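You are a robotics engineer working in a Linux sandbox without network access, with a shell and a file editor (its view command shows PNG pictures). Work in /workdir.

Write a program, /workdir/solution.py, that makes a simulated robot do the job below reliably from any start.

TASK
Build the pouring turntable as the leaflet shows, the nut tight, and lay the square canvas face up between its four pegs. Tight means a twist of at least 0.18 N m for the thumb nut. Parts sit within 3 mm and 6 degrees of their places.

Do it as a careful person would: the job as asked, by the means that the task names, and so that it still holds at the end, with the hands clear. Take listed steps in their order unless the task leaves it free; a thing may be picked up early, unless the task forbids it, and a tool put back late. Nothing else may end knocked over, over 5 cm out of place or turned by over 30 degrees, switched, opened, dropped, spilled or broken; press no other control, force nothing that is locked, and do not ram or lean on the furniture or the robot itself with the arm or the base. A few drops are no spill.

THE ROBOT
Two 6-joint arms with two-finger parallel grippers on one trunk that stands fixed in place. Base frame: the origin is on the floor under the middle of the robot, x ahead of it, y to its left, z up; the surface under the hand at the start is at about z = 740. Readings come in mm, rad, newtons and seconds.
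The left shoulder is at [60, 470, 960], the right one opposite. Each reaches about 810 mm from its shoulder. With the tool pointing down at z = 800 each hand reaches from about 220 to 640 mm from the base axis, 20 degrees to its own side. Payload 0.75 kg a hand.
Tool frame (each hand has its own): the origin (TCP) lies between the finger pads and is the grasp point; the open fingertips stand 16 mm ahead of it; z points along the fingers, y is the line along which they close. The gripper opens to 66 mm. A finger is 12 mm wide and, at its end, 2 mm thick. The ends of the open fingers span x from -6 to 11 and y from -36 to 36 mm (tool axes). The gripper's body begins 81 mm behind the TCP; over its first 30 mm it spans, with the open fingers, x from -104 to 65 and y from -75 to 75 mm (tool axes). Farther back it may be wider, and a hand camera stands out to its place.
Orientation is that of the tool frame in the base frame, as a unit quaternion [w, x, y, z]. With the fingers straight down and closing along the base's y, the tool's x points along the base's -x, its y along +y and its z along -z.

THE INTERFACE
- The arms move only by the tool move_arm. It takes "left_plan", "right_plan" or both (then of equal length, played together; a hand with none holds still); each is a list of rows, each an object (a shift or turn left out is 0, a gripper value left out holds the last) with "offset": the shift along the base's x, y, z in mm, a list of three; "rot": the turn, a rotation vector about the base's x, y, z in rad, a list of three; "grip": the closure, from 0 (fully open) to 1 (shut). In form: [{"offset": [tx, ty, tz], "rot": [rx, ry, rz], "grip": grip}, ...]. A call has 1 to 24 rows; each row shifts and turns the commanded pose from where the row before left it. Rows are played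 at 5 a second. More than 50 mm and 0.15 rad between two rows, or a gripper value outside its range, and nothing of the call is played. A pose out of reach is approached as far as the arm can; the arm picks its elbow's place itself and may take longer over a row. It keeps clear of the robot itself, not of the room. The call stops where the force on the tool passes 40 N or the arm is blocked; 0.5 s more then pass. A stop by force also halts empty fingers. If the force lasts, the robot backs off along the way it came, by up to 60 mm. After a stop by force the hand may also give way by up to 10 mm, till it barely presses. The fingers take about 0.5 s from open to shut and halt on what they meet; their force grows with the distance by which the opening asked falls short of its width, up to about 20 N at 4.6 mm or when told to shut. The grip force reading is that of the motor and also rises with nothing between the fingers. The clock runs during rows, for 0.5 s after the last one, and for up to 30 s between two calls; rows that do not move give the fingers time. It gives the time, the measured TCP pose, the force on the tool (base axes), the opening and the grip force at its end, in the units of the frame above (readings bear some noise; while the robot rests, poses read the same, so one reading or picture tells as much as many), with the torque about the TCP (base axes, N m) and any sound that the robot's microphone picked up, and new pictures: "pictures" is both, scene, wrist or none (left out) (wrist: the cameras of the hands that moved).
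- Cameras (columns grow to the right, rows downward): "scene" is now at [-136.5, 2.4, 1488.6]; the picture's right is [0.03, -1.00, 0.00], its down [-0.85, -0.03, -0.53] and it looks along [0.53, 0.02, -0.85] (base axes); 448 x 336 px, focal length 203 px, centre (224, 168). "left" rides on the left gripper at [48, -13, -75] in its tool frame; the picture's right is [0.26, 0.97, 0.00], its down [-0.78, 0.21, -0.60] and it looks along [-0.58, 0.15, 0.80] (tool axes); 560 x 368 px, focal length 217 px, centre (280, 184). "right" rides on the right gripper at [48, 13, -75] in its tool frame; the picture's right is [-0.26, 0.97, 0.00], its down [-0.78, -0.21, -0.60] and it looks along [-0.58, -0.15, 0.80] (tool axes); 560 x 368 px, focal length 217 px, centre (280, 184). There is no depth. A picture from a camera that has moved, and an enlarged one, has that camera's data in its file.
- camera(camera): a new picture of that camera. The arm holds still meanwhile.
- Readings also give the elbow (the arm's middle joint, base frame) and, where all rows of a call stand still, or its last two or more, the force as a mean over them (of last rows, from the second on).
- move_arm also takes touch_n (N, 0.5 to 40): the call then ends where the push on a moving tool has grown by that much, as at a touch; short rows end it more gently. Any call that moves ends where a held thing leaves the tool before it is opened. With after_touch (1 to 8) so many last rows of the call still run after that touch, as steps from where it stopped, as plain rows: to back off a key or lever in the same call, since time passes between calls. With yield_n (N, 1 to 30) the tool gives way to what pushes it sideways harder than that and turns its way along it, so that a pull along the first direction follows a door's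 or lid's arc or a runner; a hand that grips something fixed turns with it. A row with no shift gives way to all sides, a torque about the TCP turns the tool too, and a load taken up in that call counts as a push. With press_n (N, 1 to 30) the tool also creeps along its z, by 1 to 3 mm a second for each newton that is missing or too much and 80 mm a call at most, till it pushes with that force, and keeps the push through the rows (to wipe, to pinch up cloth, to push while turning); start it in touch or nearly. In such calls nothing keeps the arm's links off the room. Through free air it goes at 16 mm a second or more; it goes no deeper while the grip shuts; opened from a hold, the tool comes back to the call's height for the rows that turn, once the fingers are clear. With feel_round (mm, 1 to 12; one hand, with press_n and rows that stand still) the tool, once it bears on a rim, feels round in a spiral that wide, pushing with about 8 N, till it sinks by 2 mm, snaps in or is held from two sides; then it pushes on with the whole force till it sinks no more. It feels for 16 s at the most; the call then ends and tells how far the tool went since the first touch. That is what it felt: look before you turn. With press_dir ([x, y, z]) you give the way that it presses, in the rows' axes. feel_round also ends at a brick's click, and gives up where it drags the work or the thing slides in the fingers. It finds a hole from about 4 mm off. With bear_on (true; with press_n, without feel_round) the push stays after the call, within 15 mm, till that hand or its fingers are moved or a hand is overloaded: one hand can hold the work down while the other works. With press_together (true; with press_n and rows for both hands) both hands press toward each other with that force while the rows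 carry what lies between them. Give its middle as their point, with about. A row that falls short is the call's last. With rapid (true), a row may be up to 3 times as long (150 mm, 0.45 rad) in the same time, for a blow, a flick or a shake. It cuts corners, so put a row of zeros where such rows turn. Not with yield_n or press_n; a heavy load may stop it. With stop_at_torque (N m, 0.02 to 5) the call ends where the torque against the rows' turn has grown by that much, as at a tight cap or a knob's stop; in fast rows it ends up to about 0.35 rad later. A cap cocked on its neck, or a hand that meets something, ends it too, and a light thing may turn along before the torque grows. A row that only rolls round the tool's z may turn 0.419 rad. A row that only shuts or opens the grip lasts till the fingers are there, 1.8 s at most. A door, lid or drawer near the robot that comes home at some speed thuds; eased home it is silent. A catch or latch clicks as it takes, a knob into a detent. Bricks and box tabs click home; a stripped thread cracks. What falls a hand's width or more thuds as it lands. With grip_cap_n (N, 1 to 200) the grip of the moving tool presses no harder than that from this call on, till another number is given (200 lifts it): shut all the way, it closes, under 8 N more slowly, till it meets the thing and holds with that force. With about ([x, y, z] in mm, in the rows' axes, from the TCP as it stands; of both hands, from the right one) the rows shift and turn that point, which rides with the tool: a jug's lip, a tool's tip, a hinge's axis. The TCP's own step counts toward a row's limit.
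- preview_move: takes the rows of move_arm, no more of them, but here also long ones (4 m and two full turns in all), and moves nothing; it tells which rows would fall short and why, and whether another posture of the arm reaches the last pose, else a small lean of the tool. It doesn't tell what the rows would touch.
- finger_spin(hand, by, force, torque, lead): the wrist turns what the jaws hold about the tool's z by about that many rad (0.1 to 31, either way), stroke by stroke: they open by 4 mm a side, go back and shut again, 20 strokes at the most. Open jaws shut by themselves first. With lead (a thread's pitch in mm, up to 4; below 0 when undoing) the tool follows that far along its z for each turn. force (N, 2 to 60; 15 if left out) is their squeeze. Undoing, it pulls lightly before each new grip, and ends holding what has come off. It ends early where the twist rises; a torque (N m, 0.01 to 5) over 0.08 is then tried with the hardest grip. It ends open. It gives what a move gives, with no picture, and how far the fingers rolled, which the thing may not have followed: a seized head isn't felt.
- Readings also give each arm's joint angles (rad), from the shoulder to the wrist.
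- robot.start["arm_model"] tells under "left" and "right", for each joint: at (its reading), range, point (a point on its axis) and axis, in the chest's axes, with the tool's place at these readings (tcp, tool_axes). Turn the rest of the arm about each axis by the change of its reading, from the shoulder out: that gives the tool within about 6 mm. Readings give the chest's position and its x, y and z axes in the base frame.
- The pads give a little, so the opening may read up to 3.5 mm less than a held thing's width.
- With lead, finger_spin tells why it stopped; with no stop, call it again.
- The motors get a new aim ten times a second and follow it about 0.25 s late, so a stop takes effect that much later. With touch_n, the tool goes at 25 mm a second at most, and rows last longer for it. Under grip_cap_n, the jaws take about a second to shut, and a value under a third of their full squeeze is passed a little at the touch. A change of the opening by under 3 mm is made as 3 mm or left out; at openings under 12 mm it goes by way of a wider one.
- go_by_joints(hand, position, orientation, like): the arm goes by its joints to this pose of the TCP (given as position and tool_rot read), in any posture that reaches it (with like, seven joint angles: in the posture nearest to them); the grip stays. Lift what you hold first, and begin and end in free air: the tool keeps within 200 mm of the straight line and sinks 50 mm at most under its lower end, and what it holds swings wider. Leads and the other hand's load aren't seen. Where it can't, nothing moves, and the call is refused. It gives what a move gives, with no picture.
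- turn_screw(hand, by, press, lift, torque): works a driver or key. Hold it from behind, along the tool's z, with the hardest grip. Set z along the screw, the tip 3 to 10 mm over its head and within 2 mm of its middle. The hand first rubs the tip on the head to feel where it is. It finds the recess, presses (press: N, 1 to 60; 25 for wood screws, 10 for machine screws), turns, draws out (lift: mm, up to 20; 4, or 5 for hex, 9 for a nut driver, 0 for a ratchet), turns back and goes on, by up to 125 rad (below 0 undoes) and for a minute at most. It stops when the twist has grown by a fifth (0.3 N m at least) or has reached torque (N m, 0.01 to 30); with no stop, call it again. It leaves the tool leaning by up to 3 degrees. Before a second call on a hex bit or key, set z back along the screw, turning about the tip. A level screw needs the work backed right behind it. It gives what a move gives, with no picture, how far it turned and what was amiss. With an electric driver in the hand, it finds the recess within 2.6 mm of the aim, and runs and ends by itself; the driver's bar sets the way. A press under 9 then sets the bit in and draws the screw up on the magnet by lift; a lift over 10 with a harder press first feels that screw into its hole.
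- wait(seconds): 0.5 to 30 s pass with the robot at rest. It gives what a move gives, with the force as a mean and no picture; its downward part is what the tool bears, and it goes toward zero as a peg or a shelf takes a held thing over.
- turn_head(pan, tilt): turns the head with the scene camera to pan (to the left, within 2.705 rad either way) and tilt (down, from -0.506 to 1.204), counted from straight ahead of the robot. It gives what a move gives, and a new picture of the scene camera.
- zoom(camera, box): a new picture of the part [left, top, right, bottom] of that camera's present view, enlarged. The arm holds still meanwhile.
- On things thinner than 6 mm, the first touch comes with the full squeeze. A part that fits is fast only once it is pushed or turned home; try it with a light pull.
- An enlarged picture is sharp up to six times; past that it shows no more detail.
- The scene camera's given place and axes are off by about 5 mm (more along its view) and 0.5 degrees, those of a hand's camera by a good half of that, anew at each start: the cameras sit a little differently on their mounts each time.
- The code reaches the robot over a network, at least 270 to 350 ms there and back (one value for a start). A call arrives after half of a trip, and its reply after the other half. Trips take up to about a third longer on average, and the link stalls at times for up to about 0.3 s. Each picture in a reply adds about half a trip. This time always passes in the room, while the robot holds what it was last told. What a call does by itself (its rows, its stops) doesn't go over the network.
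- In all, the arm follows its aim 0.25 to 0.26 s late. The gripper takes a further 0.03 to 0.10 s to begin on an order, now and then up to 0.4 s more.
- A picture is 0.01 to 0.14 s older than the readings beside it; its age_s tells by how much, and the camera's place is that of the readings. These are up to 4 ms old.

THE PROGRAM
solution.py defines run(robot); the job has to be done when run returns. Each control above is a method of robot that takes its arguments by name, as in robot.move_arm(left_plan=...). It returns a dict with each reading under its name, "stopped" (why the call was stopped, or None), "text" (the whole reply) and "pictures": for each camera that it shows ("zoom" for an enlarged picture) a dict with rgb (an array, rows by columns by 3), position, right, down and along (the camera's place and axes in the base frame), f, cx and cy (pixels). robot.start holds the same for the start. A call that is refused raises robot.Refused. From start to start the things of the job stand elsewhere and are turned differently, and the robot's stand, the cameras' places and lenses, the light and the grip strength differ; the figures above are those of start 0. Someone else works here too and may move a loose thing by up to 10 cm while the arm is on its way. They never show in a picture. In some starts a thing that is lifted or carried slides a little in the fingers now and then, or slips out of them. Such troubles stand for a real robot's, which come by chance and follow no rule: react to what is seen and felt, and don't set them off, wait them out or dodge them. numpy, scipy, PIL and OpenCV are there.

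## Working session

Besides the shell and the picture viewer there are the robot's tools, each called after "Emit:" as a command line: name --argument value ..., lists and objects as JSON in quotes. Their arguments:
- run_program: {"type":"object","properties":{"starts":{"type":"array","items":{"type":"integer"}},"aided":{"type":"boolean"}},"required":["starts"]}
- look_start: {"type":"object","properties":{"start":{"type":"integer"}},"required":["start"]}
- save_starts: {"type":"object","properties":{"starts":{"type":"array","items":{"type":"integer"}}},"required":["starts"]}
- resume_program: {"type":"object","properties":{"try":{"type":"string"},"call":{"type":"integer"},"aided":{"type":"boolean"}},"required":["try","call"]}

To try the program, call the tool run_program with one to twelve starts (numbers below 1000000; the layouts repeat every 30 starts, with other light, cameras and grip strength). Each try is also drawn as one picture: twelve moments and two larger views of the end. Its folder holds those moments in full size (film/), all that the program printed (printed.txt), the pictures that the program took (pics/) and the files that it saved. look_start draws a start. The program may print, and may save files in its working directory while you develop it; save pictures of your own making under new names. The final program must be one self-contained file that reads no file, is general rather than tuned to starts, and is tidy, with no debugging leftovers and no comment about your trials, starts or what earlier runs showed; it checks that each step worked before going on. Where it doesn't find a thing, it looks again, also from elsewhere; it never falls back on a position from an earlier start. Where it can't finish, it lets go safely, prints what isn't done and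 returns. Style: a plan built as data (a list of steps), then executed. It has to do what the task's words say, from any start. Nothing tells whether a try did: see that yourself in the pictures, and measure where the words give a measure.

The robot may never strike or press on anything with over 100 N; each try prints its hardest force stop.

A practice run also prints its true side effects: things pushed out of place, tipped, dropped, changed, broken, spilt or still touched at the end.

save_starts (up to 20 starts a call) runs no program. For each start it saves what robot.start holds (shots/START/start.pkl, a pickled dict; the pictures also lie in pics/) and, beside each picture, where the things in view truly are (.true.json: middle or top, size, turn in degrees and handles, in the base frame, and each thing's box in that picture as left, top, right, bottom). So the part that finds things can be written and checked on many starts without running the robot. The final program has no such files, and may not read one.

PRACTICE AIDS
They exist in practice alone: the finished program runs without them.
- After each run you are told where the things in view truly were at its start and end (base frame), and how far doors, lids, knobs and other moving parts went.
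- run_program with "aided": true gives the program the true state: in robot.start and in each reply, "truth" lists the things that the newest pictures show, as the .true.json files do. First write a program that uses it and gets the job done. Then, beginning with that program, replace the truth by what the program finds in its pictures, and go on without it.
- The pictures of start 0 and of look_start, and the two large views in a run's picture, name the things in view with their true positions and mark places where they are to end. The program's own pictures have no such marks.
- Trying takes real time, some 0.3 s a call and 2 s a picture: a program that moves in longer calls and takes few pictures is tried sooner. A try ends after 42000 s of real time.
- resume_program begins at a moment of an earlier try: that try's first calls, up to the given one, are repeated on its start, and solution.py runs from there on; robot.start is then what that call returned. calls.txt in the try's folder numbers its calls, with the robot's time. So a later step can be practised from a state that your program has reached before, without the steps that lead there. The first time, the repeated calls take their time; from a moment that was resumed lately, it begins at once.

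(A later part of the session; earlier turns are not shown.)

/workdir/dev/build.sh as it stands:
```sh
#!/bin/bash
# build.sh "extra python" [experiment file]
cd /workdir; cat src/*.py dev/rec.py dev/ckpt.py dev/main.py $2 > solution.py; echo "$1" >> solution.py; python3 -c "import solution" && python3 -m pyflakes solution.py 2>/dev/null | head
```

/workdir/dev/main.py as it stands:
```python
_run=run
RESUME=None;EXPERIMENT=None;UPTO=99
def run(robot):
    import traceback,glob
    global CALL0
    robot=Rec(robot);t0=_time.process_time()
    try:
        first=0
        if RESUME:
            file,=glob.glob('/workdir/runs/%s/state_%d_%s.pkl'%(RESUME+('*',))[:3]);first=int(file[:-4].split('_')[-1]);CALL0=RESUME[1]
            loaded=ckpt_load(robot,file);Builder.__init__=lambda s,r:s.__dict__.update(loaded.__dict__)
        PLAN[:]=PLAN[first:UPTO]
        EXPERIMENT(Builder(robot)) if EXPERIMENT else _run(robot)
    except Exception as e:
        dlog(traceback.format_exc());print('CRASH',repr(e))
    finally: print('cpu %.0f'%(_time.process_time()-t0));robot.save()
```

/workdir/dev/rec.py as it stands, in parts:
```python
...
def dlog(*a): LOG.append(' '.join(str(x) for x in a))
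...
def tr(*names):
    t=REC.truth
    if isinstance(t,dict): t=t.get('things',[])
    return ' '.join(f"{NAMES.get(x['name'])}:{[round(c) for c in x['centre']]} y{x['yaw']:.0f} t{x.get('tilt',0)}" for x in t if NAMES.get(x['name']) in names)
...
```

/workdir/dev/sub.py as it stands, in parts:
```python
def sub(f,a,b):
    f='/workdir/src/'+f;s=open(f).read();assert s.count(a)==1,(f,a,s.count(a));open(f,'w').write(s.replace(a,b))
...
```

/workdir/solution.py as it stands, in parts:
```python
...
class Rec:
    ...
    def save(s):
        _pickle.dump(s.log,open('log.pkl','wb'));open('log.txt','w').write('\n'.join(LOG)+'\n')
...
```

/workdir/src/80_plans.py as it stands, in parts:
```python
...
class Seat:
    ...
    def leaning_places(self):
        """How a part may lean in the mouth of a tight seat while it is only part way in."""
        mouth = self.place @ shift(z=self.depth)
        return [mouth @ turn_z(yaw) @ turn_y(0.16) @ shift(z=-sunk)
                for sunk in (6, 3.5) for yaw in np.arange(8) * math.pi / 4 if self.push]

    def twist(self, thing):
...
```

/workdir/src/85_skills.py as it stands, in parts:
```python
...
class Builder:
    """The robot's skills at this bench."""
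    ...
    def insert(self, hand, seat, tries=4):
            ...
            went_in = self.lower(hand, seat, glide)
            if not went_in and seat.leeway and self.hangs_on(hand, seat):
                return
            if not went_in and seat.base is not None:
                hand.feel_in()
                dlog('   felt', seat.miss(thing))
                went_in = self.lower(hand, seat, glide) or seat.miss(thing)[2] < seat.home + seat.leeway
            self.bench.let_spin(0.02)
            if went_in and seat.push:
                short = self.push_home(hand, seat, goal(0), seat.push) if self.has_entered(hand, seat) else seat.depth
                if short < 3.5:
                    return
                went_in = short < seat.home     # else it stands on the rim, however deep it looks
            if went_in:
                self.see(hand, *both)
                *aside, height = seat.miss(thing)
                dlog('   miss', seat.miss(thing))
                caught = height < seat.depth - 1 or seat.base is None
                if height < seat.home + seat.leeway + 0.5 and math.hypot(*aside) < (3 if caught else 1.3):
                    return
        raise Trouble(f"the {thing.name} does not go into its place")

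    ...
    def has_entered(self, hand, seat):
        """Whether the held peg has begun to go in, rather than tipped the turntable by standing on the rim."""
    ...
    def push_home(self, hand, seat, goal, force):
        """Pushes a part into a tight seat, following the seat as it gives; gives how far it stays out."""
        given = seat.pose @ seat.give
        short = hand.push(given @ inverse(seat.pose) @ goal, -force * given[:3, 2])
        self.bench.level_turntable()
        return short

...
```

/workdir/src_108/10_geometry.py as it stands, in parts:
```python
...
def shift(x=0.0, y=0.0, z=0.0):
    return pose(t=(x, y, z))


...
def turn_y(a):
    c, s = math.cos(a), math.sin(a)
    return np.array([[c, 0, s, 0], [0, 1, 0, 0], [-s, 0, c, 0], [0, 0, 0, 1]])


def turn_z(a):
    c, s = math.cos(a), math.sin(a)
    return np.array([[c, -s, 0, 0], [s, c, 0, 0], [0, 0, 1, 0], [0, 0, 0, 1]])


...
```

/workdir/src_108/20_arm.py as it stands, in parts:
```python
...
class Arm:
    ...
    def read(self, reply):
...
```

```bash
cd /workdir && grep -vE "^\{" runs/112_start219/log.txt | tail -45 | cut -c1-330; grep "canvas peg" runs/112_start219/log.txt | head -4; ls runs/112_start219/*.jpg
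```

```text
  merit 0.82 tilt 0
  discover peg block [ 407. -215.  740.] (-0.1,-0.2,0.0)
  merit 0.69 tilt 0
  discover washer board [ 540. -163.  740.] (-0.1,-0.2,-4.0)
  merit 0.74 tilt 0
  discover peg [ 414. -133.  744.] (-0.6,0.0,-0.0) (4, 0):0.74
  merit 0.74 tilt 0
  discover peg [ 410. -188.  744.] (-0.5,-1.0,-0.0) (4, 0):0.74
  merit 0.72 tilt 0
  discover peg [ 405. -243.  744.] (0.5,-1.1,-0.0) (4, 0):0.72
  discover peg None  (0, 0):0.42 (0, 1):0.31 (0, 2):0.29 (0, 3):0.35
#12 pic9 left: foot 0.65/0.7(-0.6,0.4,0.0)
#15 pic10 left: foot 0.59/0.7(-0.3,0.5,0.0)
#18 pic11 left: 
#22 pic12 right: 
#25 pic13 right: foot 0.62/1.1(0.9,-0.1,0.0)
#28 pic14 right: 
  front 222
== seat [335.26 -50.19 810.95]
== seat [279.1  103.89 811.05]
#32 pic15 left: *foot 0.66/0.6(1.2,-0.3,0.1), *blue arm 0.80/1.6(1.6,-1.2,0.1)
#33 pic16 left: foot 0.64/1.2(1.1,-0.4,0.1), hub! 0.21/0.5, *peg 0.42/1.9(1.6,-0.0,2.7)
   gauge peg [0.   0.   0.   0.   0.   0.   0.   0.   0.69 0.68 0.   0.   0.   0.   0.   0.   0.69 0.68 0.   0.   0.  ] [ 0.61 -0.48  7.53] (1.7,-0.7,0.6)
height 7.534155549720367 blue arm:[306, 28, 816] y110 t0 peg:[415, -133, 763] y-95 t0 peg:[410, -187, 763] y-95 t0 peg:[404, -242, 763] y-95 t0 peg:[278, 102, 837] y0 t11
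#35 pic17 left: *foot 0.66/0.6(1.1,-0.3,0.1), *blue arm 0.70/0.6(1.7,-1.1,0.1)
#36 pic18 left: blue arm 0.75/3.1, foot 0.64/1.1(1.1,-0.4,0.0), hub! 0.33/1.2, *peg! 0.31/1.2(2.3,-1.6,-2.7)
   gauge peg [0.   0.   0.   0.   0.   0.   0.   0.   0.72 0.7  0.   0.   0.   0.   0.   0.   0.71 0.7  0.   0.   0.  ] [ 0.61 -0.29  7.94] (1.7,-0.6,0.7)
height 7.944901115979405 blue arm:[306, 28, 816] y110 t0 peg:[415, -133, 763] y-95 t0 peg:[410, -187, 763] y-95 t0 peg:[404, -242, 763] y-95 t0 peg:[278, 102, 837] y0 t11
#38 pic19 left: hub! 0.15/0.6, *foot 0.66/0.7(1.2,-0.4,-0.0), *blue arm 0.75/1.0(1.7,-1.0,-0.0)
#39 pic20 left: foot 0.60/0.6(1.2,-0.4,-0.0), *peg 0.43/0.9(2.2,0.1,2.6)
   gauge peg [0.   0.   0.   0.   0.   0.   0.   0.   0.68 0.67 0.   0.   0.   0.   0.   0.   0.68 0.67 0.   0.   0.  ] [ 0.61 -0.44  7.65] (1.9,-0.7,0.5)
height 7.646405057089737 blue arm:[306, 28, 816] y110 t0 peg:[415, -133, 763] y-95 t0 peg:[410, -187, 763] y-95 t0 peg:[404, -242, 763] y-95 t0 peg:[278, 102, 837] y0 t11
== mount
#41 pic21 left: *foot 0.66/0.4(1.1,-0.3,-0.0), *blue arm 0.63/1.2(1.7,-1.1,-0.0)
#42 pic22 left: foot 0.56/1.4(1.1,-0.3,-0.1), *peg 0.34/1.8(2.7,-1.5,-1.3)
   gauge peg [0.   0.   0.   0.   0.   0.   0.   0.   0.72 0.71 0.   0.   0.   0.   0.   0.   0.72 0.71 0.   0.   0.  ] [ 0.64 -0.33  7.37] (1.9,-0.6,0.4)
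press down
#45 pic23 left: *foot 0.56/0.5(1.1,-0.3,-0.1), *blue arm 0.59/0.7(1.7,-1.0,-0.1)
#50 pic24 left: *foot 0.51/0.5(1.0,-0.3,-0.1), *blue arm! 0.54/1.4(1.6,-1.1,-0.1)
   left [0.16 0.02 0.26]
   push [ 3.41  5.88 -1.78] [-3.1  7.9 35.6]
#60 pic25 left: *foot 0.58/0.6(1.1,-0.3,-0.1), *blue arm 0.65/1.4(1.3,0.0,-0.1)
#61 pic26 left: foot 0.49/1.1(1.1,-0.3,-0.1), *peg 0.68/0.4(1.1,-0.8,-0.2)
   gauge peg [0.68 0.68 0.68 0.68 0.   0.45 0.   0.37 0.41 0.43 0.33 0.   0.41 0.46 0.   0.   0.   0.   0.   0.   0.42] [-0.23  0.01  0.16] (1.1,-0.5,0.1)
peg:[415, -133, 763] y-95 t0 peg:[410, -187, 763] y-95 t0 peg:[404, -242, 763] y-95 t0 peg:[281, 105, 830] y1 t0
{'name': 'canvas peg', 'centre': [415.0, -133.0, 763.0], 'size': [28.0, 28.0, 38.0], 'yaw': -95.0, 'tilt': 0, 'foot_top_z': [744.0, 782.0]}
{'name': 'canvas peg', 'centre': [410.0, -187.0, 763.0], 'size': [28.0, 28.0, 38.0], 'yaw': -95.0, 'tilt': 0, 'foot_top_z': [744.0, 782.0]}
{'name': 'canvas peg', 'centre': [404.0, -242.0, 763.0], 'size': [28.0, 28.0, 38.0], 'yaw': -95.0, 'tilt': 0, 'foot_top_z': [744.0, 782.0]}
{'name': 'canvas peg', 'centre': [278.0, 102.0, 837.0], 'size': [28.0, 28.0, 38.0], 'yaw': 0.0, 'tilt': 11, 'foot_top_z': [816.0, 859.0]}
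runs/112_start219/ov008.jpg
runs/112_start219/ov009.jpg
runs/112_start219/ov010.jpg
runs/112_start219/ov011.jpg
runs/112_start219/ov012.jpg
runs/112_start219/ov013.jpg
runs/112_start219/ov014.jpg
runs/112_start219/ov015.jpg
runs/112_start219/ov016.jpg
runs/112_start219/ov017.jpg
runs/112_start219/ov018.jpg
runs/112_start219/ov019.jpg
runs/112_start219/ov020.jpg
runs/112_start219/ov021.jpg
runs/112_start219/ov022.jpg
runs/112_start219/ov023.jpg
runs/112_start219/ov024.jpg
runs/112_start219/ov025.jpg
runs/112_start219/ov026.jpg
```

```bash
cd /workdir && python3 - <<'E'
exec(open('/workdir/dev/sub.py').read())
sub('80_plans.py','''        return [mouth @ turn_z(yaw) @ turn_y(0.16) @ shift(z=-sunk)
                for sunk in (6, 3.5) for yaw in np.arange(8) * math.pi / 4 if self.push]
''','''        return [mouth @ turn_z(yaw) @ turn_y(0.16) @ shift(z=-5) for yaw in np.arange(8) * math.pi / 4 if self.push]
''')
open('dev/ex31.py','w').write('''
# ---- practice only: the first try with each peg is aimed beside the hole, and the check by sight is fooled
_insert=Builder.insert;_entered=Builder.has_entered;_N=[0]
def insert(self,hand,seat,tries=4):
    if not seat.push: return _insert(self,hand,seat,tries)
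    a=_N[0]*2.2;r=(2.2,3,4,2.6)[_N[0]%4];_N[0]+=1
    true=seat.place;seat.place=true@shift(r*math.cos(a),r*math.sin(a),0);dlog('INJECT',r,a)
    push=self.push_home
    def fooled(h,s):
        dlog('   honest',_entered(self,h,s),tr('peg','blue arm'));del self.has_entered;return True
    def push_once(*args):
        short=push(*args);seat.place=true;del self.push_home;dlog('   short',short);return short
    self.has_entered=fooled;self.push_home=push_once
    try: return _insert(self,hand,seat,tries)
    finally:
        seat.place=true;self.__dict__.pop('has_entered',0);self.__dict__.pop('push_home',0)
Builder.insert=insert
''')
E
ls runs/101_start17*/state_*_9.pkl
```

```text
runs/101_start170/state_448_9.pkl
runs/101_start171/state_521_9.pkl
runs/101_start172/state_463_9.pkl
runs/101_start173/state_514_9.pkl
runs/101_start174/state_500_9.pkl
runs/101_start175/state_512_9.pkl
runs/101_start176/state_445_9.pkl
runs/101_start177/state_491_9.pkl
runs/101_start178/state_466_9.pkl
runs/101_start179/state_473_9.pkl
```

```bash
cd /workdir && bash dev/build.sh "OVERLAY=False;RESUME=('101_start176',445)" dev/ex31.py
```

```text
(no output)
```

Emit:
resume_program --try "101_start176" --call 445 --aided true

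```text
start 176: the program ran to its end; ended at 1329 s after 388 calls; force stops 0; side effects: none; picture: runs/113_start176/film.png
truly, at the start (base frame, mm): spindle foot middle [516.0, 11.0, 771.0], turned 18.0 degrees; thrust bearing middle [535.0, 170.0, 745.0], turned -112.0 degrees; turntable hub middle [333.0, 260.0, 765.0], turned -100.0 degrees; blue cross arm middle [378.0, -183.0, 747.0], turned -84.0 degrees; pink cross arm middle [307.0, -239.0, 747.0], turned -84.0 degrees; steel washer middle [545.0, -128.0, 757.0], turned -88.0 degrees; canvas peg middle [467.0, -155.0, 763.0], turned -92.0 degrees; canvas peg middle [465.0, -210.0, 763.0], turned -92.0 degrees; canvas peg middle [463.0, -265.0, 763.0], turned -92.0 degrees; canvas peg middle [451.0, -380.0, 754.0], turned 3.0 degrees; square blank canvas middle [492.0, 298.0, 788.0], turned -92.0 degrees; thumb nut middle [548.0, -183.0, 753.0], turned -88.0 degrees; peg block middle [464.0, -237.0, 748.0], turned -92.0 degrees; washer board middle [547.0, -158.0, 748.0], turned -88.0 degrees; canvas stand block middle [492.0, 298.0, 760.0], turned -92.0 degrees
truly, at the end (base frame, mm): spindle foot middle [348.0, 20.0, 771.0], turned 16.0 degrees; thrust bearing middle [348.0, 20.0, 775.0], turned 140.0 degrees; turntable hub middle [348.0, 20.0, 806.0], turned 80.0 degrees; blue cross arm middle [348.0, 21.0, 816.0], turned 21.0 degrees; pink cross arm middle [348.0, 21.0, 816.0], turned 112.0 degrees; steel washer middle [348.0, 20.0, 824.0], turned -89.0 degrees; canvas peg middle [317.0, 96.0, 830.0], turned 16.0 degrees; canvas peg middle [424.0, 50.0, 830.0], turned -10.0 degrees; canvas peg middle [272.0, -9.0, 830.0], turned -41.0 degrees; canvas peg middle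 [379.0, -55.0, 830.0], turned 131.0 degrees; square blank canvas middle [348.0, 20.0, 844.0], turned -158.0 degrees; thumb nut middle [348.0, 20.0, 830.0], turned 101.0 degrees; canvas stand block middle [492.0, 298.0, 760.0], turned -92.0 degrees; peg block middle [460.0, -241.0, 748.0], turned -93.0 degrees; washer board middle [547.0, -158.0, 748.0], turned -88.0 degrees
Trying to put a peg into the first hole of the pink arm: the peg does not go into its place.
The turntable is built and the canvas lies on it.
cpu 26
```

```bash
cd /workdir && d=$(ls -d runs/*_start176 | tail -1); echo $d; grep -vE "^#[0-9]+ pic" $d/log.txt | cut -c1-260
```

```text
runs/113_start176
== put a peg into the first hole of the blue arm peg
move peg right 1.8 lean 0.45
   left [-0.61 -0.11 -0.1 ]
INJECT 2.2 0.0
   lower 4 | 12.4 e1.2 F2 | 8.9 e1.6 F2 | 9.0 e3.2 F3 | 8.2 e2.0 F4 | 7.3 e1.1 F4 | 6.7 e1.5 F8 | 5.7 e2.9 F10
   entered [-0.79  1.17 12.  ] tilt 0.09 rotor 0.078
   honest False blue arm:[351, 21, 817] y25 t5 peg:[466, -155, 763] y-92 t0 peg:[426, 57, 835] y-8 t2 peg:[462, -265, 763] y-92 t0 peg:[451, -380, 754] y3 t127
   push [0.18 2.48 7.7 ] [ 9.9 12.5 31.9]
   short 7.699709773596965
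   lower 1 | 13.3 e2.1 F4
   felt [4.53 3.45 6.34]
   lower 1 | 6.4 e5.4 F3
   entered [ 2.12  1.61 11.74] tilt 0.11 rotor 0.064
   lower 1 | 13.0 e0.1 F3 | 10.1 e0.3 F4 | 9.5 e0.5 F4 | 7.3 e1.3 F4 | 5.2 e1.7 F5 | 3.1 e2.1 F7
   entered [-0.3   0.12  7.73] tilt 0.08 rotor 0.062
   push [ 1.06 -0.31 -2.29] [ 1.5  1.2 26.2]
   gauge peg [0.62 0.62 0.62 0.62 0.   0.   0.   0.   0.   0.   0.   0.   0.  ] [-0.77 -0.05  0.57] (-3.2,-3.4,0.2)
== put a peg into the second hole of the blue arm peg
move peg right 0.62 lean 0.0
   left [-0.49 -0.06 -0.46]
INJECT 3 2.2
   lower 2 | 13.0 e0.2 F3 | 9.6 e1.3 F4 | 7.5 e0.6 F3 | 6.7 e1.1 F7 | 5.4 e3.3 F13
   entered [-1.74 -0.89 10.61] tilt 0.06 rotor 0.073
   honest False blue arm:[347, 20, 817] y19 t5 peg:[465, -157, 763] y-93 t0 peg:[422, 46, 839] y-12 t3 peg:[272, -8, 836] y-41 t1 peg:[451, -380, 754] y3 t127
   push [-0.96  4.46  9.26] [-2.2  0.6 27.3]
   short 9.258354451405921
   lower 1 | 12.4 e1.0 F4 | 10.2 e0.4 F4 | 9.0 e0.3 F4 | 6.9 e0.9 F4 | 4.2 e1.8 F8
   entered [-0.51 -0.2   8.16] tilt 0.06 rotor 0.059
   push [ 0.6  -1.06 -2.9 ] [-2.7 -2.  22.7]
   gauge peg [0.66 0.67 0.67 0.43 0.   0.42 0.38 0.   0.   0.35 0.   0.   0.  ] [ 0.01  0.21 -0.18] (-3.6,-2.3,-0.2)
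== put a peg into the first hole of the pink arm peg
move peg right 1.71 lean 0.45
   left [0.26 0.7  1.57]
INJECT 4 4.4
   lower 4 | 12.5 e0.7 F3 | 12.3 e1.4 F4 | 10.7 e1.4 F4 | 9.1 e1.3 F3 | 8.3 e1.7 F6 | 7.8 e0.8 F7 | 7.1 e1.5 F9
   felt [ 1.22 -3.31  7.62]
   lower 4 | 7.9 e4.7 F4 | 7.6 e4.9 F7
   lower 2 | 14.5 e2.4 F2 | 12.6 e1.2 F2 | 12.5 e2.6 F3 | 10.0 e1.0 F4 | 9.0 e1.3 F6 | 8.8 e1.2 F7
   felt [ 0.66 -0.92  8.95]
   lower 2 | 9.4 e2.3 F2 | 8.4 e2.3 F3 | 8.6 e1.6 F3 | 8.8 e1.6 F5
   lower 4 | 12.4 e1.3 F3 | 11.2 e1.0 F3 | 9.0 e0.8 F4 | 8.7 e0.9 F5 | 8.2 e1.1 F6 | 8.0 e1.2 F6 | 7.7 e1.2 F8
   felt [ 0.12 -3.5   8.87]
   lower 4 | 9.2 e3.8 F1 | 8.3 e2.7 F2 | 8.3 e1.9 F2 | 8.3 e1.9 F4 | 7.6 e2.2 F5
   lower 1 | 13.3 e0.6 F4 | 12.1 e0.5 F3 | 11.5 e0.8 F6
   felt [ 0.84 -0.07 10.62]
   lower 1 | 11.0 e0.8 F2 | 11.0 e2.1 F4
!! TROUBLE the peg does not go into its place
== recover
== put a peg into the first hole of the pink arm peg
INJECT 2.6 6.6000000000000005
   lower 1 | 13.3 e0.6 F3 | 10.5 e0.4 F4 | 8.8 e0.4 F4 | 6.8 e1.1 F4 | 4.8 e2.1 F7
   entered [-2.53 -0.5   9.48] tilt 0.08 rotor 0.062
   honest True blue arm:[348, 22, 817] y19 t4 peg:[323, 99, 835] y14 t2 peg:[425, 50, 831] y-12 t4 peg:[271, -4, 831] y-43 t4 peg:[451, -380, 754] y3 t127
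   push [ 1.53 -1.5  -1.66] [ 3.9  8.6 25.6]
   short -1.6555363615987062
   gauge peg [0.67 0.67 0.67 0.   0.   0.   0.   0.   0.42 0.45 0.   0.   0.  ] [-0.43  0.22 -0.28] (-1.9,-2.5,-0.8)
== put a peg into the second hole of the pink arm peg
   spots [[448.0, -382.0]] []
  merit 0.62 tilt 128
  discover peg [ 448. -367.  766.] (-3.3,-1.9,0.6) (0, 0):0.31! (0, 1):0.46 (0, 2):0.24 (0, 3):0.62
move peg right 0.6 lean 1.92
   left [-0.51 -0.04  0.78]
pass [ 330.    0. 1010.] [ 1.33  0.53  1.92 -2.28  1.45  2.57] 2.67
   left [ 0.34 -0.36  1.1 ]
INJECT 2.2 8.8
   lower 4 | 11.6 e1.6 F2 | 11.3 e0.4 F4 | 10.0 e0.9 F4 | 8.8 e1.5 F5 | 7.7 e1.5 F5 | 4.6 e1.9 F6 | 2.3 e2.6 F8 | 0.7 e2.4 F7
   entered [ 1.2  -1.51  4.67] tilt 0.06 rotor 0.057
   honest True blue arm:[349, 19, 817] y22 t4 peg:[320, 94, 836] y15 t4 peg:[426, 49, 831] y-9 t4 peg:[274, -13, 831] y-40 t4 peg:[378, -57, 830] y127 t2
   push [-2.32 -2.26 -1.05] [ 5.3 -9.6 25.6]
   short -1.0466778971068607
   gauge peg [0.56 0.57 0.56 0.   0.   0.   0.   0.   0.   0.   0.35 0.   0.  ] [-0.58  0.21 -0.27] (-1.9,-5.0,0.1)
== lay the canvas between the pegs canvas
canvas left 2.04 [58.  68.  20.5] [-0.6  -0.7  -0.39]
   canvas [ 6.09  3.15 39.49] 0.033 0.001 [-7.   3.   3.5] canvas:[344, 18, 883] y-158 t1
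   canvas [-2.27 -2.44 33.35] 0.007 0.005 [ 6.7 -2.5 -6.9] canvas:[350, 24, 877] y-158 t1
   canvas [-0.29 -1.56 20.12] 0.008 0.002 [-5.5  3.9  4.4] canvas:[348, 22, 863] y-159 t1
   canvas [-0.6  -1.4  20.02] 0.007 0.001 [-5.5  3.9  4.4] canvas:[348, 22, 863] y-159 t1
   canvas [ 0.01 -0.55  8.62] 0.008 0.006 [-5.4  3.9  3.7] canvas:[348, 21, 852] y-159 t1
   canvas [ 0.07 -0.07 -0.03] 0.007 0.002 [-5.6  4.4  7.3] canvas:[348, 20, 844] y-158 t0
   gauge canvas [0.85 0.85 0.85 0.59 0.59 0.59] [0.11 0.02 0.13] (-1.6,-3.5,-0.4)
   canvas [0.06 0.04 0.02] 0.009 0.001 canvas:[348, 20, 844] y-158 t0
```

```bash
cd /workdir && python3 - <<'E'
exec(open('/workdir/dev/sub.py').read())
f='85_skills.py'
sub(f,'''            if went_in and seat.push:
                short = self.push_home(hand, seat, goal(0), seat.push) if self.has_entered(hand, seat) else seat.depth
                if short < 3.5:
                    return
                went_in = short < seat.home     # else it stands on the rim, however deep it looks
            if went_in:
''','''            if went_in and seat.push:       # on the rim it may look as deep as in the hole; the push tells which
                if self.has_entered(hand, seat) and self.push_home(hand, seat, goal(0), seat.push) < 5:
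                    return
            elif went_in:
''')
E
python3 dev/final.py && python3 dev/lint.py; python3 -c "import solution" && cp solution.py final_114.py && rm -rf src_114 && cp -r src src_114; grep -nE "dlog|LOG|HYPO|open\(|pickle|truth|OVERLAY" solution.py; diff final_108.py solution.py; md5sum solution.py
```

```text
undefined set()
unused {'run'}
unused attrs set()
sample 280 {'eye'}
sample 294 {'eye'}
note 1101 {'given'}
1825a1826,1830
>     def leaning_places(self):
>         """How a part may lean in the mouth of a tight seat while it is only part way in."""
>         mouth = self.place @ shift(z=self.depth)
>         return [mouth @ turn_z(yaw) @ turn_y(0.16) @ shift(z=-5) for yaw in np.arange(8) * math.pi / 4 if self.push]
> 
2218a2224
>         guesses += seat.leaning_places()
2362,2364c2368,2369
<             if went_in and seat.push:
<                 went_in = self.has_entered(hand, seat)
<                 if went_in and self.push_home(hand, seat, goal(0), seat.push) < 3.5:
---
>             if went_in and seat.push:       # on the rim it may look as deep as in the hole; the push tells which
>                 if self.has_entered(hand, seat) and self.push_home(hand, seat, goal(0), seat.push) < 5:
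2366c2371
<             if went_in:
---
>             elif went_in:
7437e0174ddf4000fc5a71f14cab66e1  solution.py
```

Emit:
run_program --starts '[220,221,222,223,224,225,226,227,228,229]' --aided false

```text
start 220: the program ran to its end; ended at 1282 s after 788 calls; force stops 0; side effects: none; picture: runs/114_start220/film.png
truly, at the start (base frame, mm): spindle foot middle [516.0, 2.0, 771.0], turned -48.0 degrees; thrust bearing middle [381.0, 270.0, 745.0], turned -156.0 degrees; turntable hub middle [328.0, 35.0, 765.0], turned -145.0 degrees; blue cross arm middle [393.0, -247.0, 747.0], turned -91.0 degrees; pink cross arm middle [297.0, -256.0, 747.0], turned -86.0 degrees; canvas peg middle [452.0, -139.0, 763.0], turned -92.0 degrees; canvas peg middle [450.0, -194.0, 763.0], turned -92.0 degrees; canvas peg middle [448.0, -249.0, 763.0], turned -92.0 degrees; canvas peg middle [441.0, -377.0, 754.0], turned -16.0 degrees; square blank canvas middle [523.0, 239.0, 788.0], turned -69.0 degrees; thumb nut middle [529.0, -250.0, 753.0], turned -101.0 degrees; peg block middle [449.0, -222.0, 748.0], turned -92.0 degrees; washer board middle [534.0, -225.0, 748.0], turned -101.0 degrees; canvas stand block middle [523.0, 239.0, 760.0], turned -69.0 degrees
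truly, at the end (base frame, mm): spindle foot middle [384.0, -3.0, 771.0], turned -45.0 degrees; turntable hub middle [383.0, -3.0, 806.0], turned 133.0 degrees; blue cross arm middle [382.0, -3.0, 816.0], turned 30.0 degrees; pink cross arm middle [382.0, -3.0, 816.0], turned 120.0 degrees; canvas peg middle [341.0, 68.0, 830.0], turned -109.0 degrees; canvas peg middle [452.0, 38.0, 830.0], turned -16.0 degrees; canvas peg middle [312.0, -45.0, 830.0], turned -61.0 degrees; canvas peg middle [423.0, -73.0, 830.0], turned 130.0 degrees; square blank canvas middle [382.0, -3.0, 844.0], turned -60.0 degrees; peg block middle [446.0, -223.0, 748.0], turned -91.0 degrees; canvas stand block middle [523.0, 239.0, 760.0], turned -69.0 degrees; washer board middle [533.0, -225.0, 748.0], turned -101.0 degrees
The nut is tight at 0.31 N m.
Trying to lay the canvas between the pegs: the canvas is not where it should be.
Trying to lay the canvas between the pegs: the canvas is not where it should be.
The turntable is built and the canvas lies on it.

start 221: the program ran to its end; ended at 1079 s after 703 calls; force stops 0; side effects: none; picture: runs/114_start221/film.png
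truly, at the start (base frame, mm): spindle foot middle [436.0, 18.0, 771.0], turned -85.0 degrees; thrust bearing middle [554.0, 99.0, 745.0], turned -160.0 degrees; turntable hub middle [464.0, 175.0, 765.0], turned 87.0 degrees; blue cross arm middle [378.0, -225.0, 747.0], turned 91.0 degrees; pink cross arm middle [316.0, -228.0, 747.0], turned -96.0 degrees; steel washer middle [575.0, -46.0, 757.0], turned -68.0 degrees; canvas peg middle [450.0, -167.0, 763.0], turned -94.0 degrees; canvas peg middle [446.0, -222.0, 763.0], turned -94.0 degrees; canvas peg middle [442.0, -277.0, 763.0], turned -94.0 degrees; canvas peg middle [439.0, -332.0, 763.0], turned -94.0 degrees; square blank canvas middle [508.0, 318.0, 788.0], turned -70.0 degrees; thumb nut middle [583.0, -94.0, 753.0], turned 61.0 degrees; peg block middle [444.0, -249.0, 748.0], turned -94.0 degrees; washer board middle [586.0, -73.0, 748.0], turned -68.0 degrees; canvas stand block middle [508.0, 318.0, 760.0], turned -70.0 degrees; leaflet middle [770.0, 25.0, 873.0], turned -85.0 degrees
truly, at the end (base frame, mm): spindle foot middle [384.0, -11.0, 771.0], turned -84.0 degrees; turntable hub middle [384.0, -11.0, 806.0], turned -92.0 degrees; blue cross arm middle [384.0, -12.0, 816.0], turned 25.0 degrees; pink cross arm middle [384.0, -12.0, 816.0], turned 115.0 degrees; steel washer middle [384.0, -11.0, 824.0], turned 32.0 degrees; canvas peg middle [310.0, -46.0, 830.0], turned -67.0 degrees; canvas peg middle [458.0, 22.0, 830.0], turned -9.0 degrees; canvas peg middle [418.0, -86.0, 830.0], turned -71.0 degrees; canvas peg middle [350.0, 62.0, 830.0], turned -159.0 degrees; square blank canvas middle [385.0, -13.0, 844.0], turned -63.0 degrees; thumb nut middle [384.0, -11.0, 830.0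], turned 31.0 degrees; canvas stand block middle [507.0, 317.0, 760.0], turned -70.0 degrees; peg block middle [441.0, -252.0, 748.0], turned -94.0 degrees
The nut is tight at 0.27 N m.
The turntable is built and the canvas lies on it.

start 222: the program ran to its end; ended at 1115 s after 685 calls; force stops 0; side effects: none; picture: runs/114_start222/film.png
truly, at the start (base frame, mm): spindle foot middle [400.0, 47.0, 771.0], turned -21.0 degrees; thrust bearing middle [457.0, 222.0, 745.0], turned -163.0 degrees; turntable hub middle [304.0, 372.0, 765.0], turned -102.0 degrees; blue cross arm middle [369.0, -205.0, 747.0], turned -86.0 degrees; pink cross arm middle [306.0, -162.0, 747.0], turned -93.0 degrees; steel washer middle [549.0, -68.0, 757.0], turned -76.0 degrees; canvas peg middle [432.0, -90.0, 763.0], turned -86.0 degrees; canvas peg middle [436.0, -145.0, 763.0], turned -86.0 degrees; canvas peg middle [439.0, -200.0, 763.0], turned -86.0 degrees; canvas peg middle [538.0, -274.0, 759.0], turned 168.0 degrees; square blank canvas middle [570.0, 248.0, 788.0], turned -109.0 degrees; thumb nut middle [536.0, -126.0, 753.0], turned 87.0 degrees; peg block middle [437.0, -173.0, 748.0], turned -86.0 degrees; washer board middle [556.0, -97.0, 748.0], turned -76.0 degrees; canvas stand block middle [570.0, 248.0, 760.0], turned -109.0 degrees
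truly, at the end (base frame, mm): spindle foot middle [331.0, 33.0, 771.0], turned -19.0 degrees; thrust bearing middle [331.0, 33.0, 775.0], turned 115.0 degrees; turntable hub middle [331.0, 33.0, 806.0], turned 28.0 degrees; blue cross arm middle [331.0, 34.0, 816.0], turned 28.0 degrees; pink cross arm middle [331.0, 34.0, 816.0], turned 117.0 degrees; steel washer middle [331.0, 33.0, 824.0], turned -86.0 degrees; canvas peg middle [294.0, 106.0, 830.0], turned -104.0 degrees; canvas peg middle [259.0, -4.0, 830.0], turned -104.0 degrees; canvas peg middle [368.0, -39.0, 830.0], turned -60.0 degrees; canvas peg middle [404.0, 72.0, 830.0], turned 139.0 degrees; square blank canvas middle [330.0, 33.0, 844.0], turned -153.0 degrees; thumb nut middle [331.0, 33.0, 830.0], turned 141.0 degrees; peg block middle [435.0, -175.0, 748.0], turned -86.0 degrees; canvas stand block middle [570.0, 248.0, 760.0], turned -109.0 degrees
The nut is tight at 0.30 N m.
The turntable is built and the canvas lies on it.

start 223: the program ran to its end; ended at 1212 s after 763 calls; force stops 0; side effects: none; picture: runs/114_start223/film.png
truly, at the start (base frame, mm): spindle foot middle [465.0, 104.0, 771.0], turned 169.0 degrees; turntable hub middle [285.0, 132.0, 765.0], turned 19.0 degrees; blue cross arm middle [287.0, -177.0, 747.0], turned -88.0 degrees; pink cross arm middle [204.0, -212.0, 747.0], turned -92.0 degrees; steel washer middle [469.0, -90.0, 757.0], turned -113.0 degrees; canvas peg middle [355.0, -42.0, 763.0], turned -88.0 degrees; canvas peg middle [356.0, -97.0, 763.0], turned -88.0 degrees; canvas peg middle [358.0, -152.0, 763.0], turned -88.0 degrees; canvas peg middle [320.0, -403.0, 759.0], turned -130.0 degrees; square blank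 canvas middle [422.0, 315.0, 788.0], turned -88.0 degrees; thumb nut middle [435.0, -151.0, 753.0], turned 164.0 degrees; washer board middle [457.0, -118.0, 748.0], turned -113.0 degrees; peg block middle [357.0, -124.0, 748.0], turned -88.0 degrees; leaflet middle [668.0, 5.0, 873.0], turned -88.0 degrees; canvas stand block middle [422.0, 315.0, 760.0], turned -88.0 degrees
truly, at the end (base frame, mm): spindle foot middle [284.0, 78.0, 771.0], turned 172.0 degrees; thrust bearing middle [284.0, 79.0, 775.0], turned -96.0 degrees; turntable hub middle [284.0, 79.0, 806.0], turned -77.0 degrees; blue cross arm middle [284.0, 78.0, 816.0], turned 36.0 degrees; pink cross arm middle [284.0, 78.0, 816.0], turned 127.0 degrees; canvas peg middle [333.0, 12.0, 830.0], turned -51.0 degrees; canvas peg middle [219.0, 30.0, 830.0], turned -97.0 degrees; canvas peg middle [235.0, 143.0, 830.0], turned -144.0 degrees; canvas peg middle [350.0, 126.0, 830.0], turned -20.0 degrees; square blank canvas middle [285.0, 78.0, 844.0], turned -144.0 degrees; canvas stand block middle [423.0, 319.0, 760.0], turned -91.0 degrees; peg block middle [356.0, -128.0, 748.0], turned -87.0 degrees; washer board middle [457.0, -118.0, 748.0], turned -113.0 degrees
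Trying to put the pink arm across it: the right hand was stopped: stopped in row 5 (right hand): the held thing left the tool; the commanded pose is now the measured one.
The nut is tight at 0.28 N m.
The turntable is built and the canvas lies on it.

start 224: the program ran to its end; ended at 1129 s after 697 calls; force stops 0; side effects: none; picture: runs/114_start224/film.png
truly, at the start (base frame, mm): spindle foot middle [441.0, 54.0, 771.0], turned 162.0 degrees; thrust bearing middle [279.0, 253.0, 745.0], turned 10.0 degrees; turntable hub middle [219.0, 163.0, 765.0], turned 147.0 degrees; blue cross arm middle [280.0, -178.0, 747.0], turned -90.0 degrees; steel washer middle [468.0, -180.0, 757.0], turned -96.0 degrees; canvas peg middle [334.0, -122.0, 763.0], turned -87.0 degrees; canvas peg middle [337.0, -177.0, 763.0], turned -87.0 degrees; canvas peg middle [340.0, -232.0, 763.0], turned -87.0 degrees; canvas peg middle [308.0, -385.0, 759.0], turned -66.0 degrees; square blank canvas middle [433.0, 268.0, 788.0], turned -109.0 degrees; thumb nut middle [441.0, -233.0, 753.0], turned 63.0 degrees; peg block middle [339.0, -205.0, 748.0], turned -87.0 degrees; washer board middle [465.0, -209.0, 748.0], turned -96.0 degrees
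truly, at the end (base frame, mm): spindle foot middle [316.0, 40.0, 771.0], turned 164.0 degrees; thrust bearing middle [316.0, 41.0, 775.0], turned 91.0 degrees; turntable hub middle [316.0, 41.0, 806.0], turned 122.0 degrees; blue cross arm middle [316.0, 41.0, 816.0], turned 22.0 degrees; pink cross arm middle [316.0, 41.0, 816.0], turned 112.0 degrees; steel washer middle [316.0, 41.0, 824.0], turned -47.0 degrees; canvas peg middle [347.0, -35.0, 830.0], turned -79.0 degrees; canvas peg middle [285.0, 117.0, 830.0], turned 129.0 degrees; canvas peg middle [240.0, 10.0, 830.0], turned -111.0 degrees; canvas peg middle [391.0, 72.0, 830.0], turned -133.0 degrees; square blank canvas middle [315.0, 42.0, 844.0], turned -158.0 degrees; thumb nut middle [316.0, 41.0, 830.0], turned -145.0 degrees; canvas stand block middle [438.0, 283.0, 760.0], turned -113.0 degrees; peg block middle [336.0, -206.0, 748.0], turned -86.0 degrees; washer board middle [461.0, -202.0, 748.0], turned -96.0 degrees
Trying to put the pink arm across it: the right hand was stopped: stopped in row 5 (right hand): the held thing left the tool; the commanded pose is now the measured one.
The nut is tight at 0.28 N m.
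The turntable is built and the canvas lies on it.

start 225: the program ran to its end; ended at 1085 s after 677 calls; force stops 0; side effects: none; picture: runs/114_start225/film.png
truly, at the start (base frame, mm): spindle foot middle [392.0, 30.0, 771.0], turned -101.0 degrees; thrust bearing middle [432.0, 395.0, 745.0], turned -156.0 degrees; turntable hub middle [526.0, 137.0, 765.0], turned -149.0 degrees; blue cross arm middle [370.0, -182.0, 747.0], turned -95.0 degrees; pink cross arm middle [296.0, -232.0, 747.0], turned -98.0 degrees; steel washer middle [567.0, -57.0, 757.0], turned -60.0 degrees; canvas peg middle [431.0, -91.0, 763.0], turned -87.0 degrees; canvas peg middle [434.0, -146.0, 763.0], turned -87.0 degrees; canvas peg middle [437.0, -201.0, 763.0], turned -87.0 degrees; canvas peg middle [497.0, -254.0, 759.0], turned -46.0 degrees; square blank canvas middle [471.0, 299.0, 788.0], turned -72.0 degrees; peg block middle [436.0, -173.0, 748.0], turned -87.0 degrees; canvas stand block middle [471.0, 299.0, 760.0], turned -72.0 degrees; washer board middle [582.0, -83.0, 748.0], turned -60.0 degrees
truly, at the end (base frame, mm): spindle foot middle [314.0, 13.0, 771.0], turned -99.0 degrees; turntable hub middle [313.0, 13.0, 806.0], turned 60.0 degrees; blue cross arm middle [314.0, 13.0, 816.0], turned -159.0 degrees; pink cross arm middle [314.0, 13.0, 816.0], turned 111.0 degrees; canvas peg middle [285.0, 90.0, 830.0], turned -52.0 degrees; canvas peg middle [390.0, 42.0, 830.0], turned -20.0 degrees; canvas peg middle [343.0, -63.0, 830.0], turned -67.0 degrees; canvas peg middle [237.0, -16.0, 830.0], turned -54.0 degrees; square blank canvas middle [312.0, 13.0, 844.0], turned -69.0 degrees; canvas stand block middle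 [471.0, 299.0, 760.0], turned -72.0 degrees; peg block middle [433.0, -177.0, 748.0], turned -87.0 degrees
The nut is tight at 0.29 N m.
The turntable is built and the canvas lies on it.

start 226: the program ran to its end; ended at 1062 s after 676 calls; force stops 0; side effects: none; picture: runs/114_start226/film.png
truly, at the start (base frame, mm): spindle foot middle [438.0, 41.0, 771.0], turned 113.0 degrees; thrust bearing middle [310.0, 199.0, 745.0], turned -71.0 degrees; turntable hub middle [263.0, 110.0, 765.0], turned 96.0 degrees; blue cross arm middle [301.0, -158.0, 747.0], turned -89.0 degrees; pink cross arm middle [234.0, -163.0, 747.0], turned -89.0 degrees; steel washer middle [504.0, -136.0, 757.0], turned -84.0 degrees; canvas peg middle [358.0, -104.0, 763.0], turned -87.0 degrees; canvas peg middle [361.0, -159.0, 763.0], turned -87.0 degrees; canvas peg middle [364.0, -214.0, 763.0], turned -87.0 degrees; canvas peg middle [237.0, -364.0, 759.0], turned 98.0 degrees; square blank canvas middle [439.0, 270.0, 788.0], turned -102.0 degrees; thumb nut middle [509.0, -191.0, 753.0], turned -84.0 degrees; peg block middle [362.0, -186.0, 748.0], turned -87.0 degrees; canvas stand block middle [439.0, 270.0, 760.0], turned -102.0 degrees; washer board middle [507.0, -166.0, 748.0], turned -84.0 degrees; leaflet middle [678.0, 57.0, 873.0], turned -96.0 degrees
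truly, at the end (base frame, mm): spindle foot middle [283.0, 38.0, 771.0], turned 112.0 degrees; thrust bearing middle [283.0, 39.0, 775.0], turned 81.0 degrees; turntable hub middle [283.0, 39.0, 806.0], turned 60.0 degrees; blue cross arm middle [284.0, 39.0, 816.0], turned 106.0 degrees; pink cross arm middle [283.0, 39.0, 816.0], turned 17.0 degrees; steel washer middle [283.0, 39.0, 824.0], turned -65.0 degrees; canvas peg middle [205.0, 15.0, 830.0], turned -130.0 degrees; canvas peg middle [306.0, -39.0, 830.0], turned -71.0 degrees; canvas peg middle [362.0, 63.0, 830.0], turned 139.0 degrees; canvas peg middle [261.0, 118.0, 830.0], turned -67.0 degrees; square blank canvas middle [282.0, 40.0, 844.0], turned -163.0 degrees; thumb nut middle [283.0, 39.0, 830.0], turned 126.0 degrees; canvas stand block middle [443.0, 276.0, 760.0], turned -107.0 degrees; peg block middle [361.0, -188.0, 748.0], turned -87.0 degrees; washer board middle [507.0, -166.0, 748.0], turned -84.0 degrees
The nut is tight at 0.27 N m.
The turntable is built and the canvas lies on it.

start 227: the program ran to its end; ended at 1051 s after 642 calls; force stops 0; side effects: none; picture: runs/114_start227/film.png
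truly, at the start (base frame, mm): spindle foot middle [327.0, -8.0, 771.0], turned -99.0 degrees; thrust bearing middle [338.0, 291.0, 745.0], turned 157.0 degrees; turntable hub middle [483.0, -50.0, 765.0], turned -133.0 degrees; blue cross arm middle [282.0, -248.0, 747.0], turned -92.0 degrees; pink cross arm middle [222.0, -259.0, 747.0], turned -95.0 degrees; canvas peg middle [350.0, -175.0, 763.0], turned -92.0 degrees; canvas peg middle [348.0, -230.0, 763.0], turned -92.0 degrees; canvas peg middle [346.0, -285.0, 763.0], turned -92.0 degrees; canvas peg middle [433.0, -396.0, 759.0], turned 1.0 degrees; square blank canvas middle [467.0, 231.0, 788.0], turned -83.0 degrees; thumb nut middle [455.0, -194.0, 753.0], turned -110.0 degrees; peg block middle [347.0, -258.0, 748.0], turned -92.0 degrees; washer board middle [464.0, -170.0, 748.0], turned -110.0 degrees; canvas stand block middle [467.0, 231.0, 760.0], turned -83.0 degrees
truly, at the end (base frame, mm): spindle foot middle [327.0, -8.0, 771.0], turned -99.0 degrees; blue cross arm middle [326.0, -7.0, 816.0], turned 109.0 degrees; pink cross arm middle [327.0, -7.0, 816.0], turned -161.0 degrees; canvas peg middle [249.0, -34.0, 830.0], turned -73.0 degrees; canvas peg middle [353.0, -85.0, 830.0], turned -89.0 degrees; canvas peg middle [404.0, 19.0, 830.0], turned 139.0 degrees; canvas peg middle [299.0, 70.0, 830.0], turned 125.0 degrees; square blank canvas middle [326.0, -8.0, 844.0], turned -70.0 degrees; peg block middle [345.0, -260.0, 748.0], turned -91.0 degrees; canvas stand block middle [467.0, 232.0, 760.0], turned -83.0 degrees; washer board middle [464.0, -171.0, 748.0], turned -110.0 degrees
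The nut is tight at 0.27 N m.
The turntable is built and the canvas lies on it.

start 228: the program ran to its end; ended at 1093 s after 693 calls; force stops 0; side effects: none; picture: runs/114_start228/film.png
truly, at the start (base frame, mm): spindle foot middle [371.0, 11.0, 771.0], turned -172.0 degrees; thrust bearing middle [501.0, 161.0, 745.0], turned -133.0 degrees; turntable hub middle [244.0, 105.0, 765.0], turned -113.0 degrees; blue cross arm middle [281.0, -245.0, 747.0], turned -86.0 degrees; pink cross arm middle [205.0, -166.0, 747.0], turned -85.0 degrees; steel washer middle [484.0, -154.0, 757.0], turned -67.0 degrees; canvas peg middle [349.0, -137.0, 763.0], turned -85.0 degrees; canvas peg middle [354.0, -192.0, 763.0], turned -85.0 degrees; canvas peg middle [359.0, -247.0, 763.0], turned -85.0 degrees; canvas peg middle [415.0, -392.0, 759.0], turned -105.0 degrees; square blank canvas middle [320.0, 269.0, 788.0], turned -91.0 degrees; thumb nut middle [505.0, -205.0, 753.0], turned -67.0 degrees; peg block middle [356.0, -219.0, 748.0], turned -85.0 degrees; washer board middle [496.0, -182.0, 748.0], turned -67.0 degrees; canvas stand block middle [320.0, 269.0, 760.0], turned -91.0 degrees; leaflet middle [692.0, 134.0, 873.0], turned -87.0 degrees
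truly, at the end (base frame, mm): spindle foot middle [371.0, 12.0, 771.0], turned -172.0 degrees; turntable hub middle [371.0, 11.0, 806.0], turned -177.0 degrees; blue cross arm middle [372.0, 11.0, 816.0], turned 22.0 degrees; pink cross arm middle [372.0, 11.0, 816.0], turned -69.0 degrees; steel washer middle [372.0, 11.0, 824.0], turned -59.0 degrees; canvas peg middle [296.0, -20.0, 830.0], turned -82.0 degrees; canvas peg middle [342.0, 87.0, 830.0], turned 177.0 degrees; canvas peg middle [402.0, -65.0, 830.0], turned -3.0 degrees; canvas peg middle [448.0, 41.0, 830.0], turned -8.0 degrees; square blank canvas middle [372.0, 11.0, 844.0], turned -68.0 degrees; thumb nut middle [371.0, 11.0, 830.0], turned 172.0 degrees; canvas stand block middle [320.0, 270.0, 760.0], turned -91.0 degrees; peg block middle [353.0, -222.0, 748.0], turned -85.0 degrees; washer board middle [498.0, -186.0, 748.0], turned -67.0 degrees
The nut is tight at 0.25 N m.
The turntable is built and the canvas lies on it.

start 229: the program ran to its end; ended at 1067 s after 657 calls; force stops 0; side effects: none; picture: runs/114_start229/film.png
truly, at the start (base frame, mm): spindle foot middle [501.0, 25.0, 771.0], turned 91.0 degrees; thrust bearing middle [372.0, -14.0, 745.0], turned 75.0 degrees; turntable hub middle [252.0, 189.0, 765.0], turned -109.0 degrees; blue cross arm middle [328.0, -197.0, 747.0], turned -90.0 degrees; pink cross arm middle [272.0, -233.0, 747.0], turned -88.0 degrees; canvas peg middle [404.0, -206.0, 763.0], turned -94.0 degrees; canvas peg middle [400.0, -260.0, 763.0], turned -94.0 degrees; canvas peg middle [397.0, -315.0, 763.0], turned -94.0 degrees; canvas peg middle [393.0, -370.0, 763.0], turned -94.0 degrees; square blank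 canvas middle [502.0, 241.0, 788.0], turned -115.0 degrees; peg block middle [398.0, -288.0, 748.0], turned -94.0 degrees; canvas stand block middle [502.0, 241.0, 760.0], turned -115.0 degrees; washer board middle [515.0, -191.0, 748.0], turned -100.0 degrees; leaflet middle [757.0, 111.0, 873.0], turned -79.0 degrees
truly, at the end (base frame, mm): spindle foot middle [330.0, 2.0, 771.0], turned 85.0 degrees; thrust bearing middle [331.0, 2.0, 775.0], turned 84.0 degrees; turntable hub middle [330.0, 2.0, 806.0], turned -84.0 degrees; blue cross arm middle [331.0, 3.0, 816.0], turned -161.0 degrees; pink cross arm middle [331.0, 3.0, 816.0], turned -71.0 degrees; steel washer middle [331.0, 2.0, 824.0], turned -55.0 degrees; canvas peg middle [254.0, -24.0, 830.0], turned -119.0 degrees; canvas peg middle [305.0, 80.0, 830.0], turned 155.0 degrees; canvas peg middle [357.0, -74.0, 830.0], turned -54.0 degrees; canvas peg middle [409.0, 29.0, 830.0], turned 104.0 degrees; square blank canvas middle [332.0, 4.0, 844.0], turned -161.0 degrees; thumb nut middle [330.0, 2.0, 830.0], turned 137.0 degrees; peg block middle [396.0, -289.0, 748.0], turned -94.0 degrees; canvas stand block middle [502.0, 241.0, 760.0], turned -115.0 degrees; washer board middle [518.0, -194.0, 748.0], turned -99.0 degrees
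The nut is tight at 0.27 N m.
The turntable is built and the canvas lies on it.
```

```bash
cd /workdir && md5sum solution.py final_114.py runs/114_start220/solution.py && python3 - <<'E'
import numpy as np
D={220:((384,-3),(382,-3,30),(382,-3,120),[(341,68),(452,38),(312,-45),(423,-73)],(382,-3,-60)),
221:((384,-11),(384,-12,25),(384,-12,115),[(310,-46),(458,22),(418,-86),(350,62)],(385,-13,-63)),
222:((331,33),(331,34,28),(331,34,117),[(294,106),(259,-4),(368,-39),(404,72)],(330,33,-153)),
223:((284,78),(284,78,36),(284,78,127),[(333,12),(219,30),(235,143),(350,126)],(285,78,-144)),
224:((316,40),(316,41,22),(316,41,112),[(347,-35),(285,117),(240,10),(391,72)],(315,42,-158)),
225:((314,13),(314,13,-159),(314,13,111),[(285,90),(390,42),(343,-63),(237,-16)],(312,13,-69)),
226:((283,38),(284,39,106),(283,39,17),[(205,15),(306,-39),(362,63),(261,118)],(282,40,-163)),
227:((327,-8),(326,-7,109),(327,-7,-161),[(249,-34),(353,-85),(404,19),(299,70)],(326,-8,-70)),
228:((371,12),(372,11,22),(372,11,-69),[(296,-20),(342,87),(402,-65),(448,41)],(372,11,-68)),
229:((330,2),(331,3,-161),(331,3,-71),[(254,-24),(305,80),(357,-74),(409,29)],(332,4,-161))}
w=lambda a:(a+45)%90-45
for s,(f,b,p,pegs,c) in D.items():
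    holes=[np.array(a[:2])+k*82*np.array([np.cos(np.radians(a[2])),np.sin(np.radians(a[2]))]) for a in (b,p) for k in (1,-1)]
    print(s,'arm-foot %.1f'%np.hypot(*np.subtract(b[:2],f)),'cross',w(b[2]-p[2]),'pegs %.1f'%max(min(np.linalg.norm(h-g) for g in pegs) for h in holes),
      'canvas-arms %.1f'%np.hypot(*np.subtract(c[:2],b[:2])),'canvas-foot %.1f'%np.hypot(*np.subtract(c[:2],f)),'turn',w(c[2]-b[2]))
E
python3 - <<'E'
from PIL import Image,ImageDraw
import glob,os
tiles=[]
for s in range(220,230):
    fs=sorted(glob.glob(f'/workdir/runs/114_start{s}/pics/*.png'),key=lambda f:int(os.path.basename(f).split('_')[0]))
    z=[f for f in fs if 'zoom' in f]
    # the close-up that checks the tightened nut: the first zoom that directly follows a left picture after the strokes
    idx=[int(os.path.basename(f).split('_')[0]) for f in fs]
    nut=[fs[i] for i in range(2,len(fs)) if 'zoom' in fs[i] and 'zoom' in fs[i-2] and 'zoom' in fs[i-3] and 'zoom' in fs[i-4] and idx[i-1]-idx[i-2]>12 and idx[i-2]-idx[i-3]>12 and idx[i]-idx[i-1]==1]
    for f in (nut[0] if nut else z[0],z[-1]):
        im=Image.open(f).convert('RGB').resize((336,221));ImageDraw.Draw(im).text((3,3),f'{s} {os.path.basename(f)}',fill=(0,255,0));tiles.append(im)
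M=Image.new('RGB',(336*4,221*5))
for i,t in enumerate(tiles): M.paste(t,(336*(i%4),221*(i//4)))
M.save('/workdir/pics/end114.png')
E
```

```text
7437e0174ddf4000fc5a71f14cab66e1  solution.py
7437e0174ddf4000fc5a71f14cab66e1  final_114.py
7437e0174ddf4000fc5a71f14cab66e1  runs/114_start220/solution.py
220 arm-foot 2.0 cross 0 pegs 1.4 canvas-arms 0.0 canvas-foot 2.0 turn 0
221 arm-foot 1.0 cross 0 pegs 0.7 canvas-arms 1.4 canvas-foot 2.2 turn 2
222 arm-foot 1.0 cross 1 pegs 1.1 canvas-arms 1.4 canvas-foot 1.0 turn -1
223 arm-foot 0.0 cross -1 pegs 1.4 canvas-arms 1.0 canvas-foot 1.0 turn 0
224 arm-foot 1.0 cross 0 pegs 1.1 canvas-arms 1.4 canvas-foot 2.2 turn 0
225 arm-foot 0.0 cross 0 pegs 0.7 canvas-arms 2.0 canvas-foot 2.0 turn 0
226 arm-foot 1.4 cross -1 pegs 1.0 canvas-arms 2.2 canvas-foot 2.2 turn 1
227 arm-foot 1.4 cross 0 pegs 0.9 canvas-arms 1.0 canvas-foot 1.0 turn 1
228 arm-foot 1.4 cross 1 pegs 0.8 canvas-arms 0.0 canvas-foot 1.4 turn 0
229 arm-foot 1.4 cross 0 pegs 0.9 canvas-arms 1.4 canvas-foot 2.8 turn 0
```

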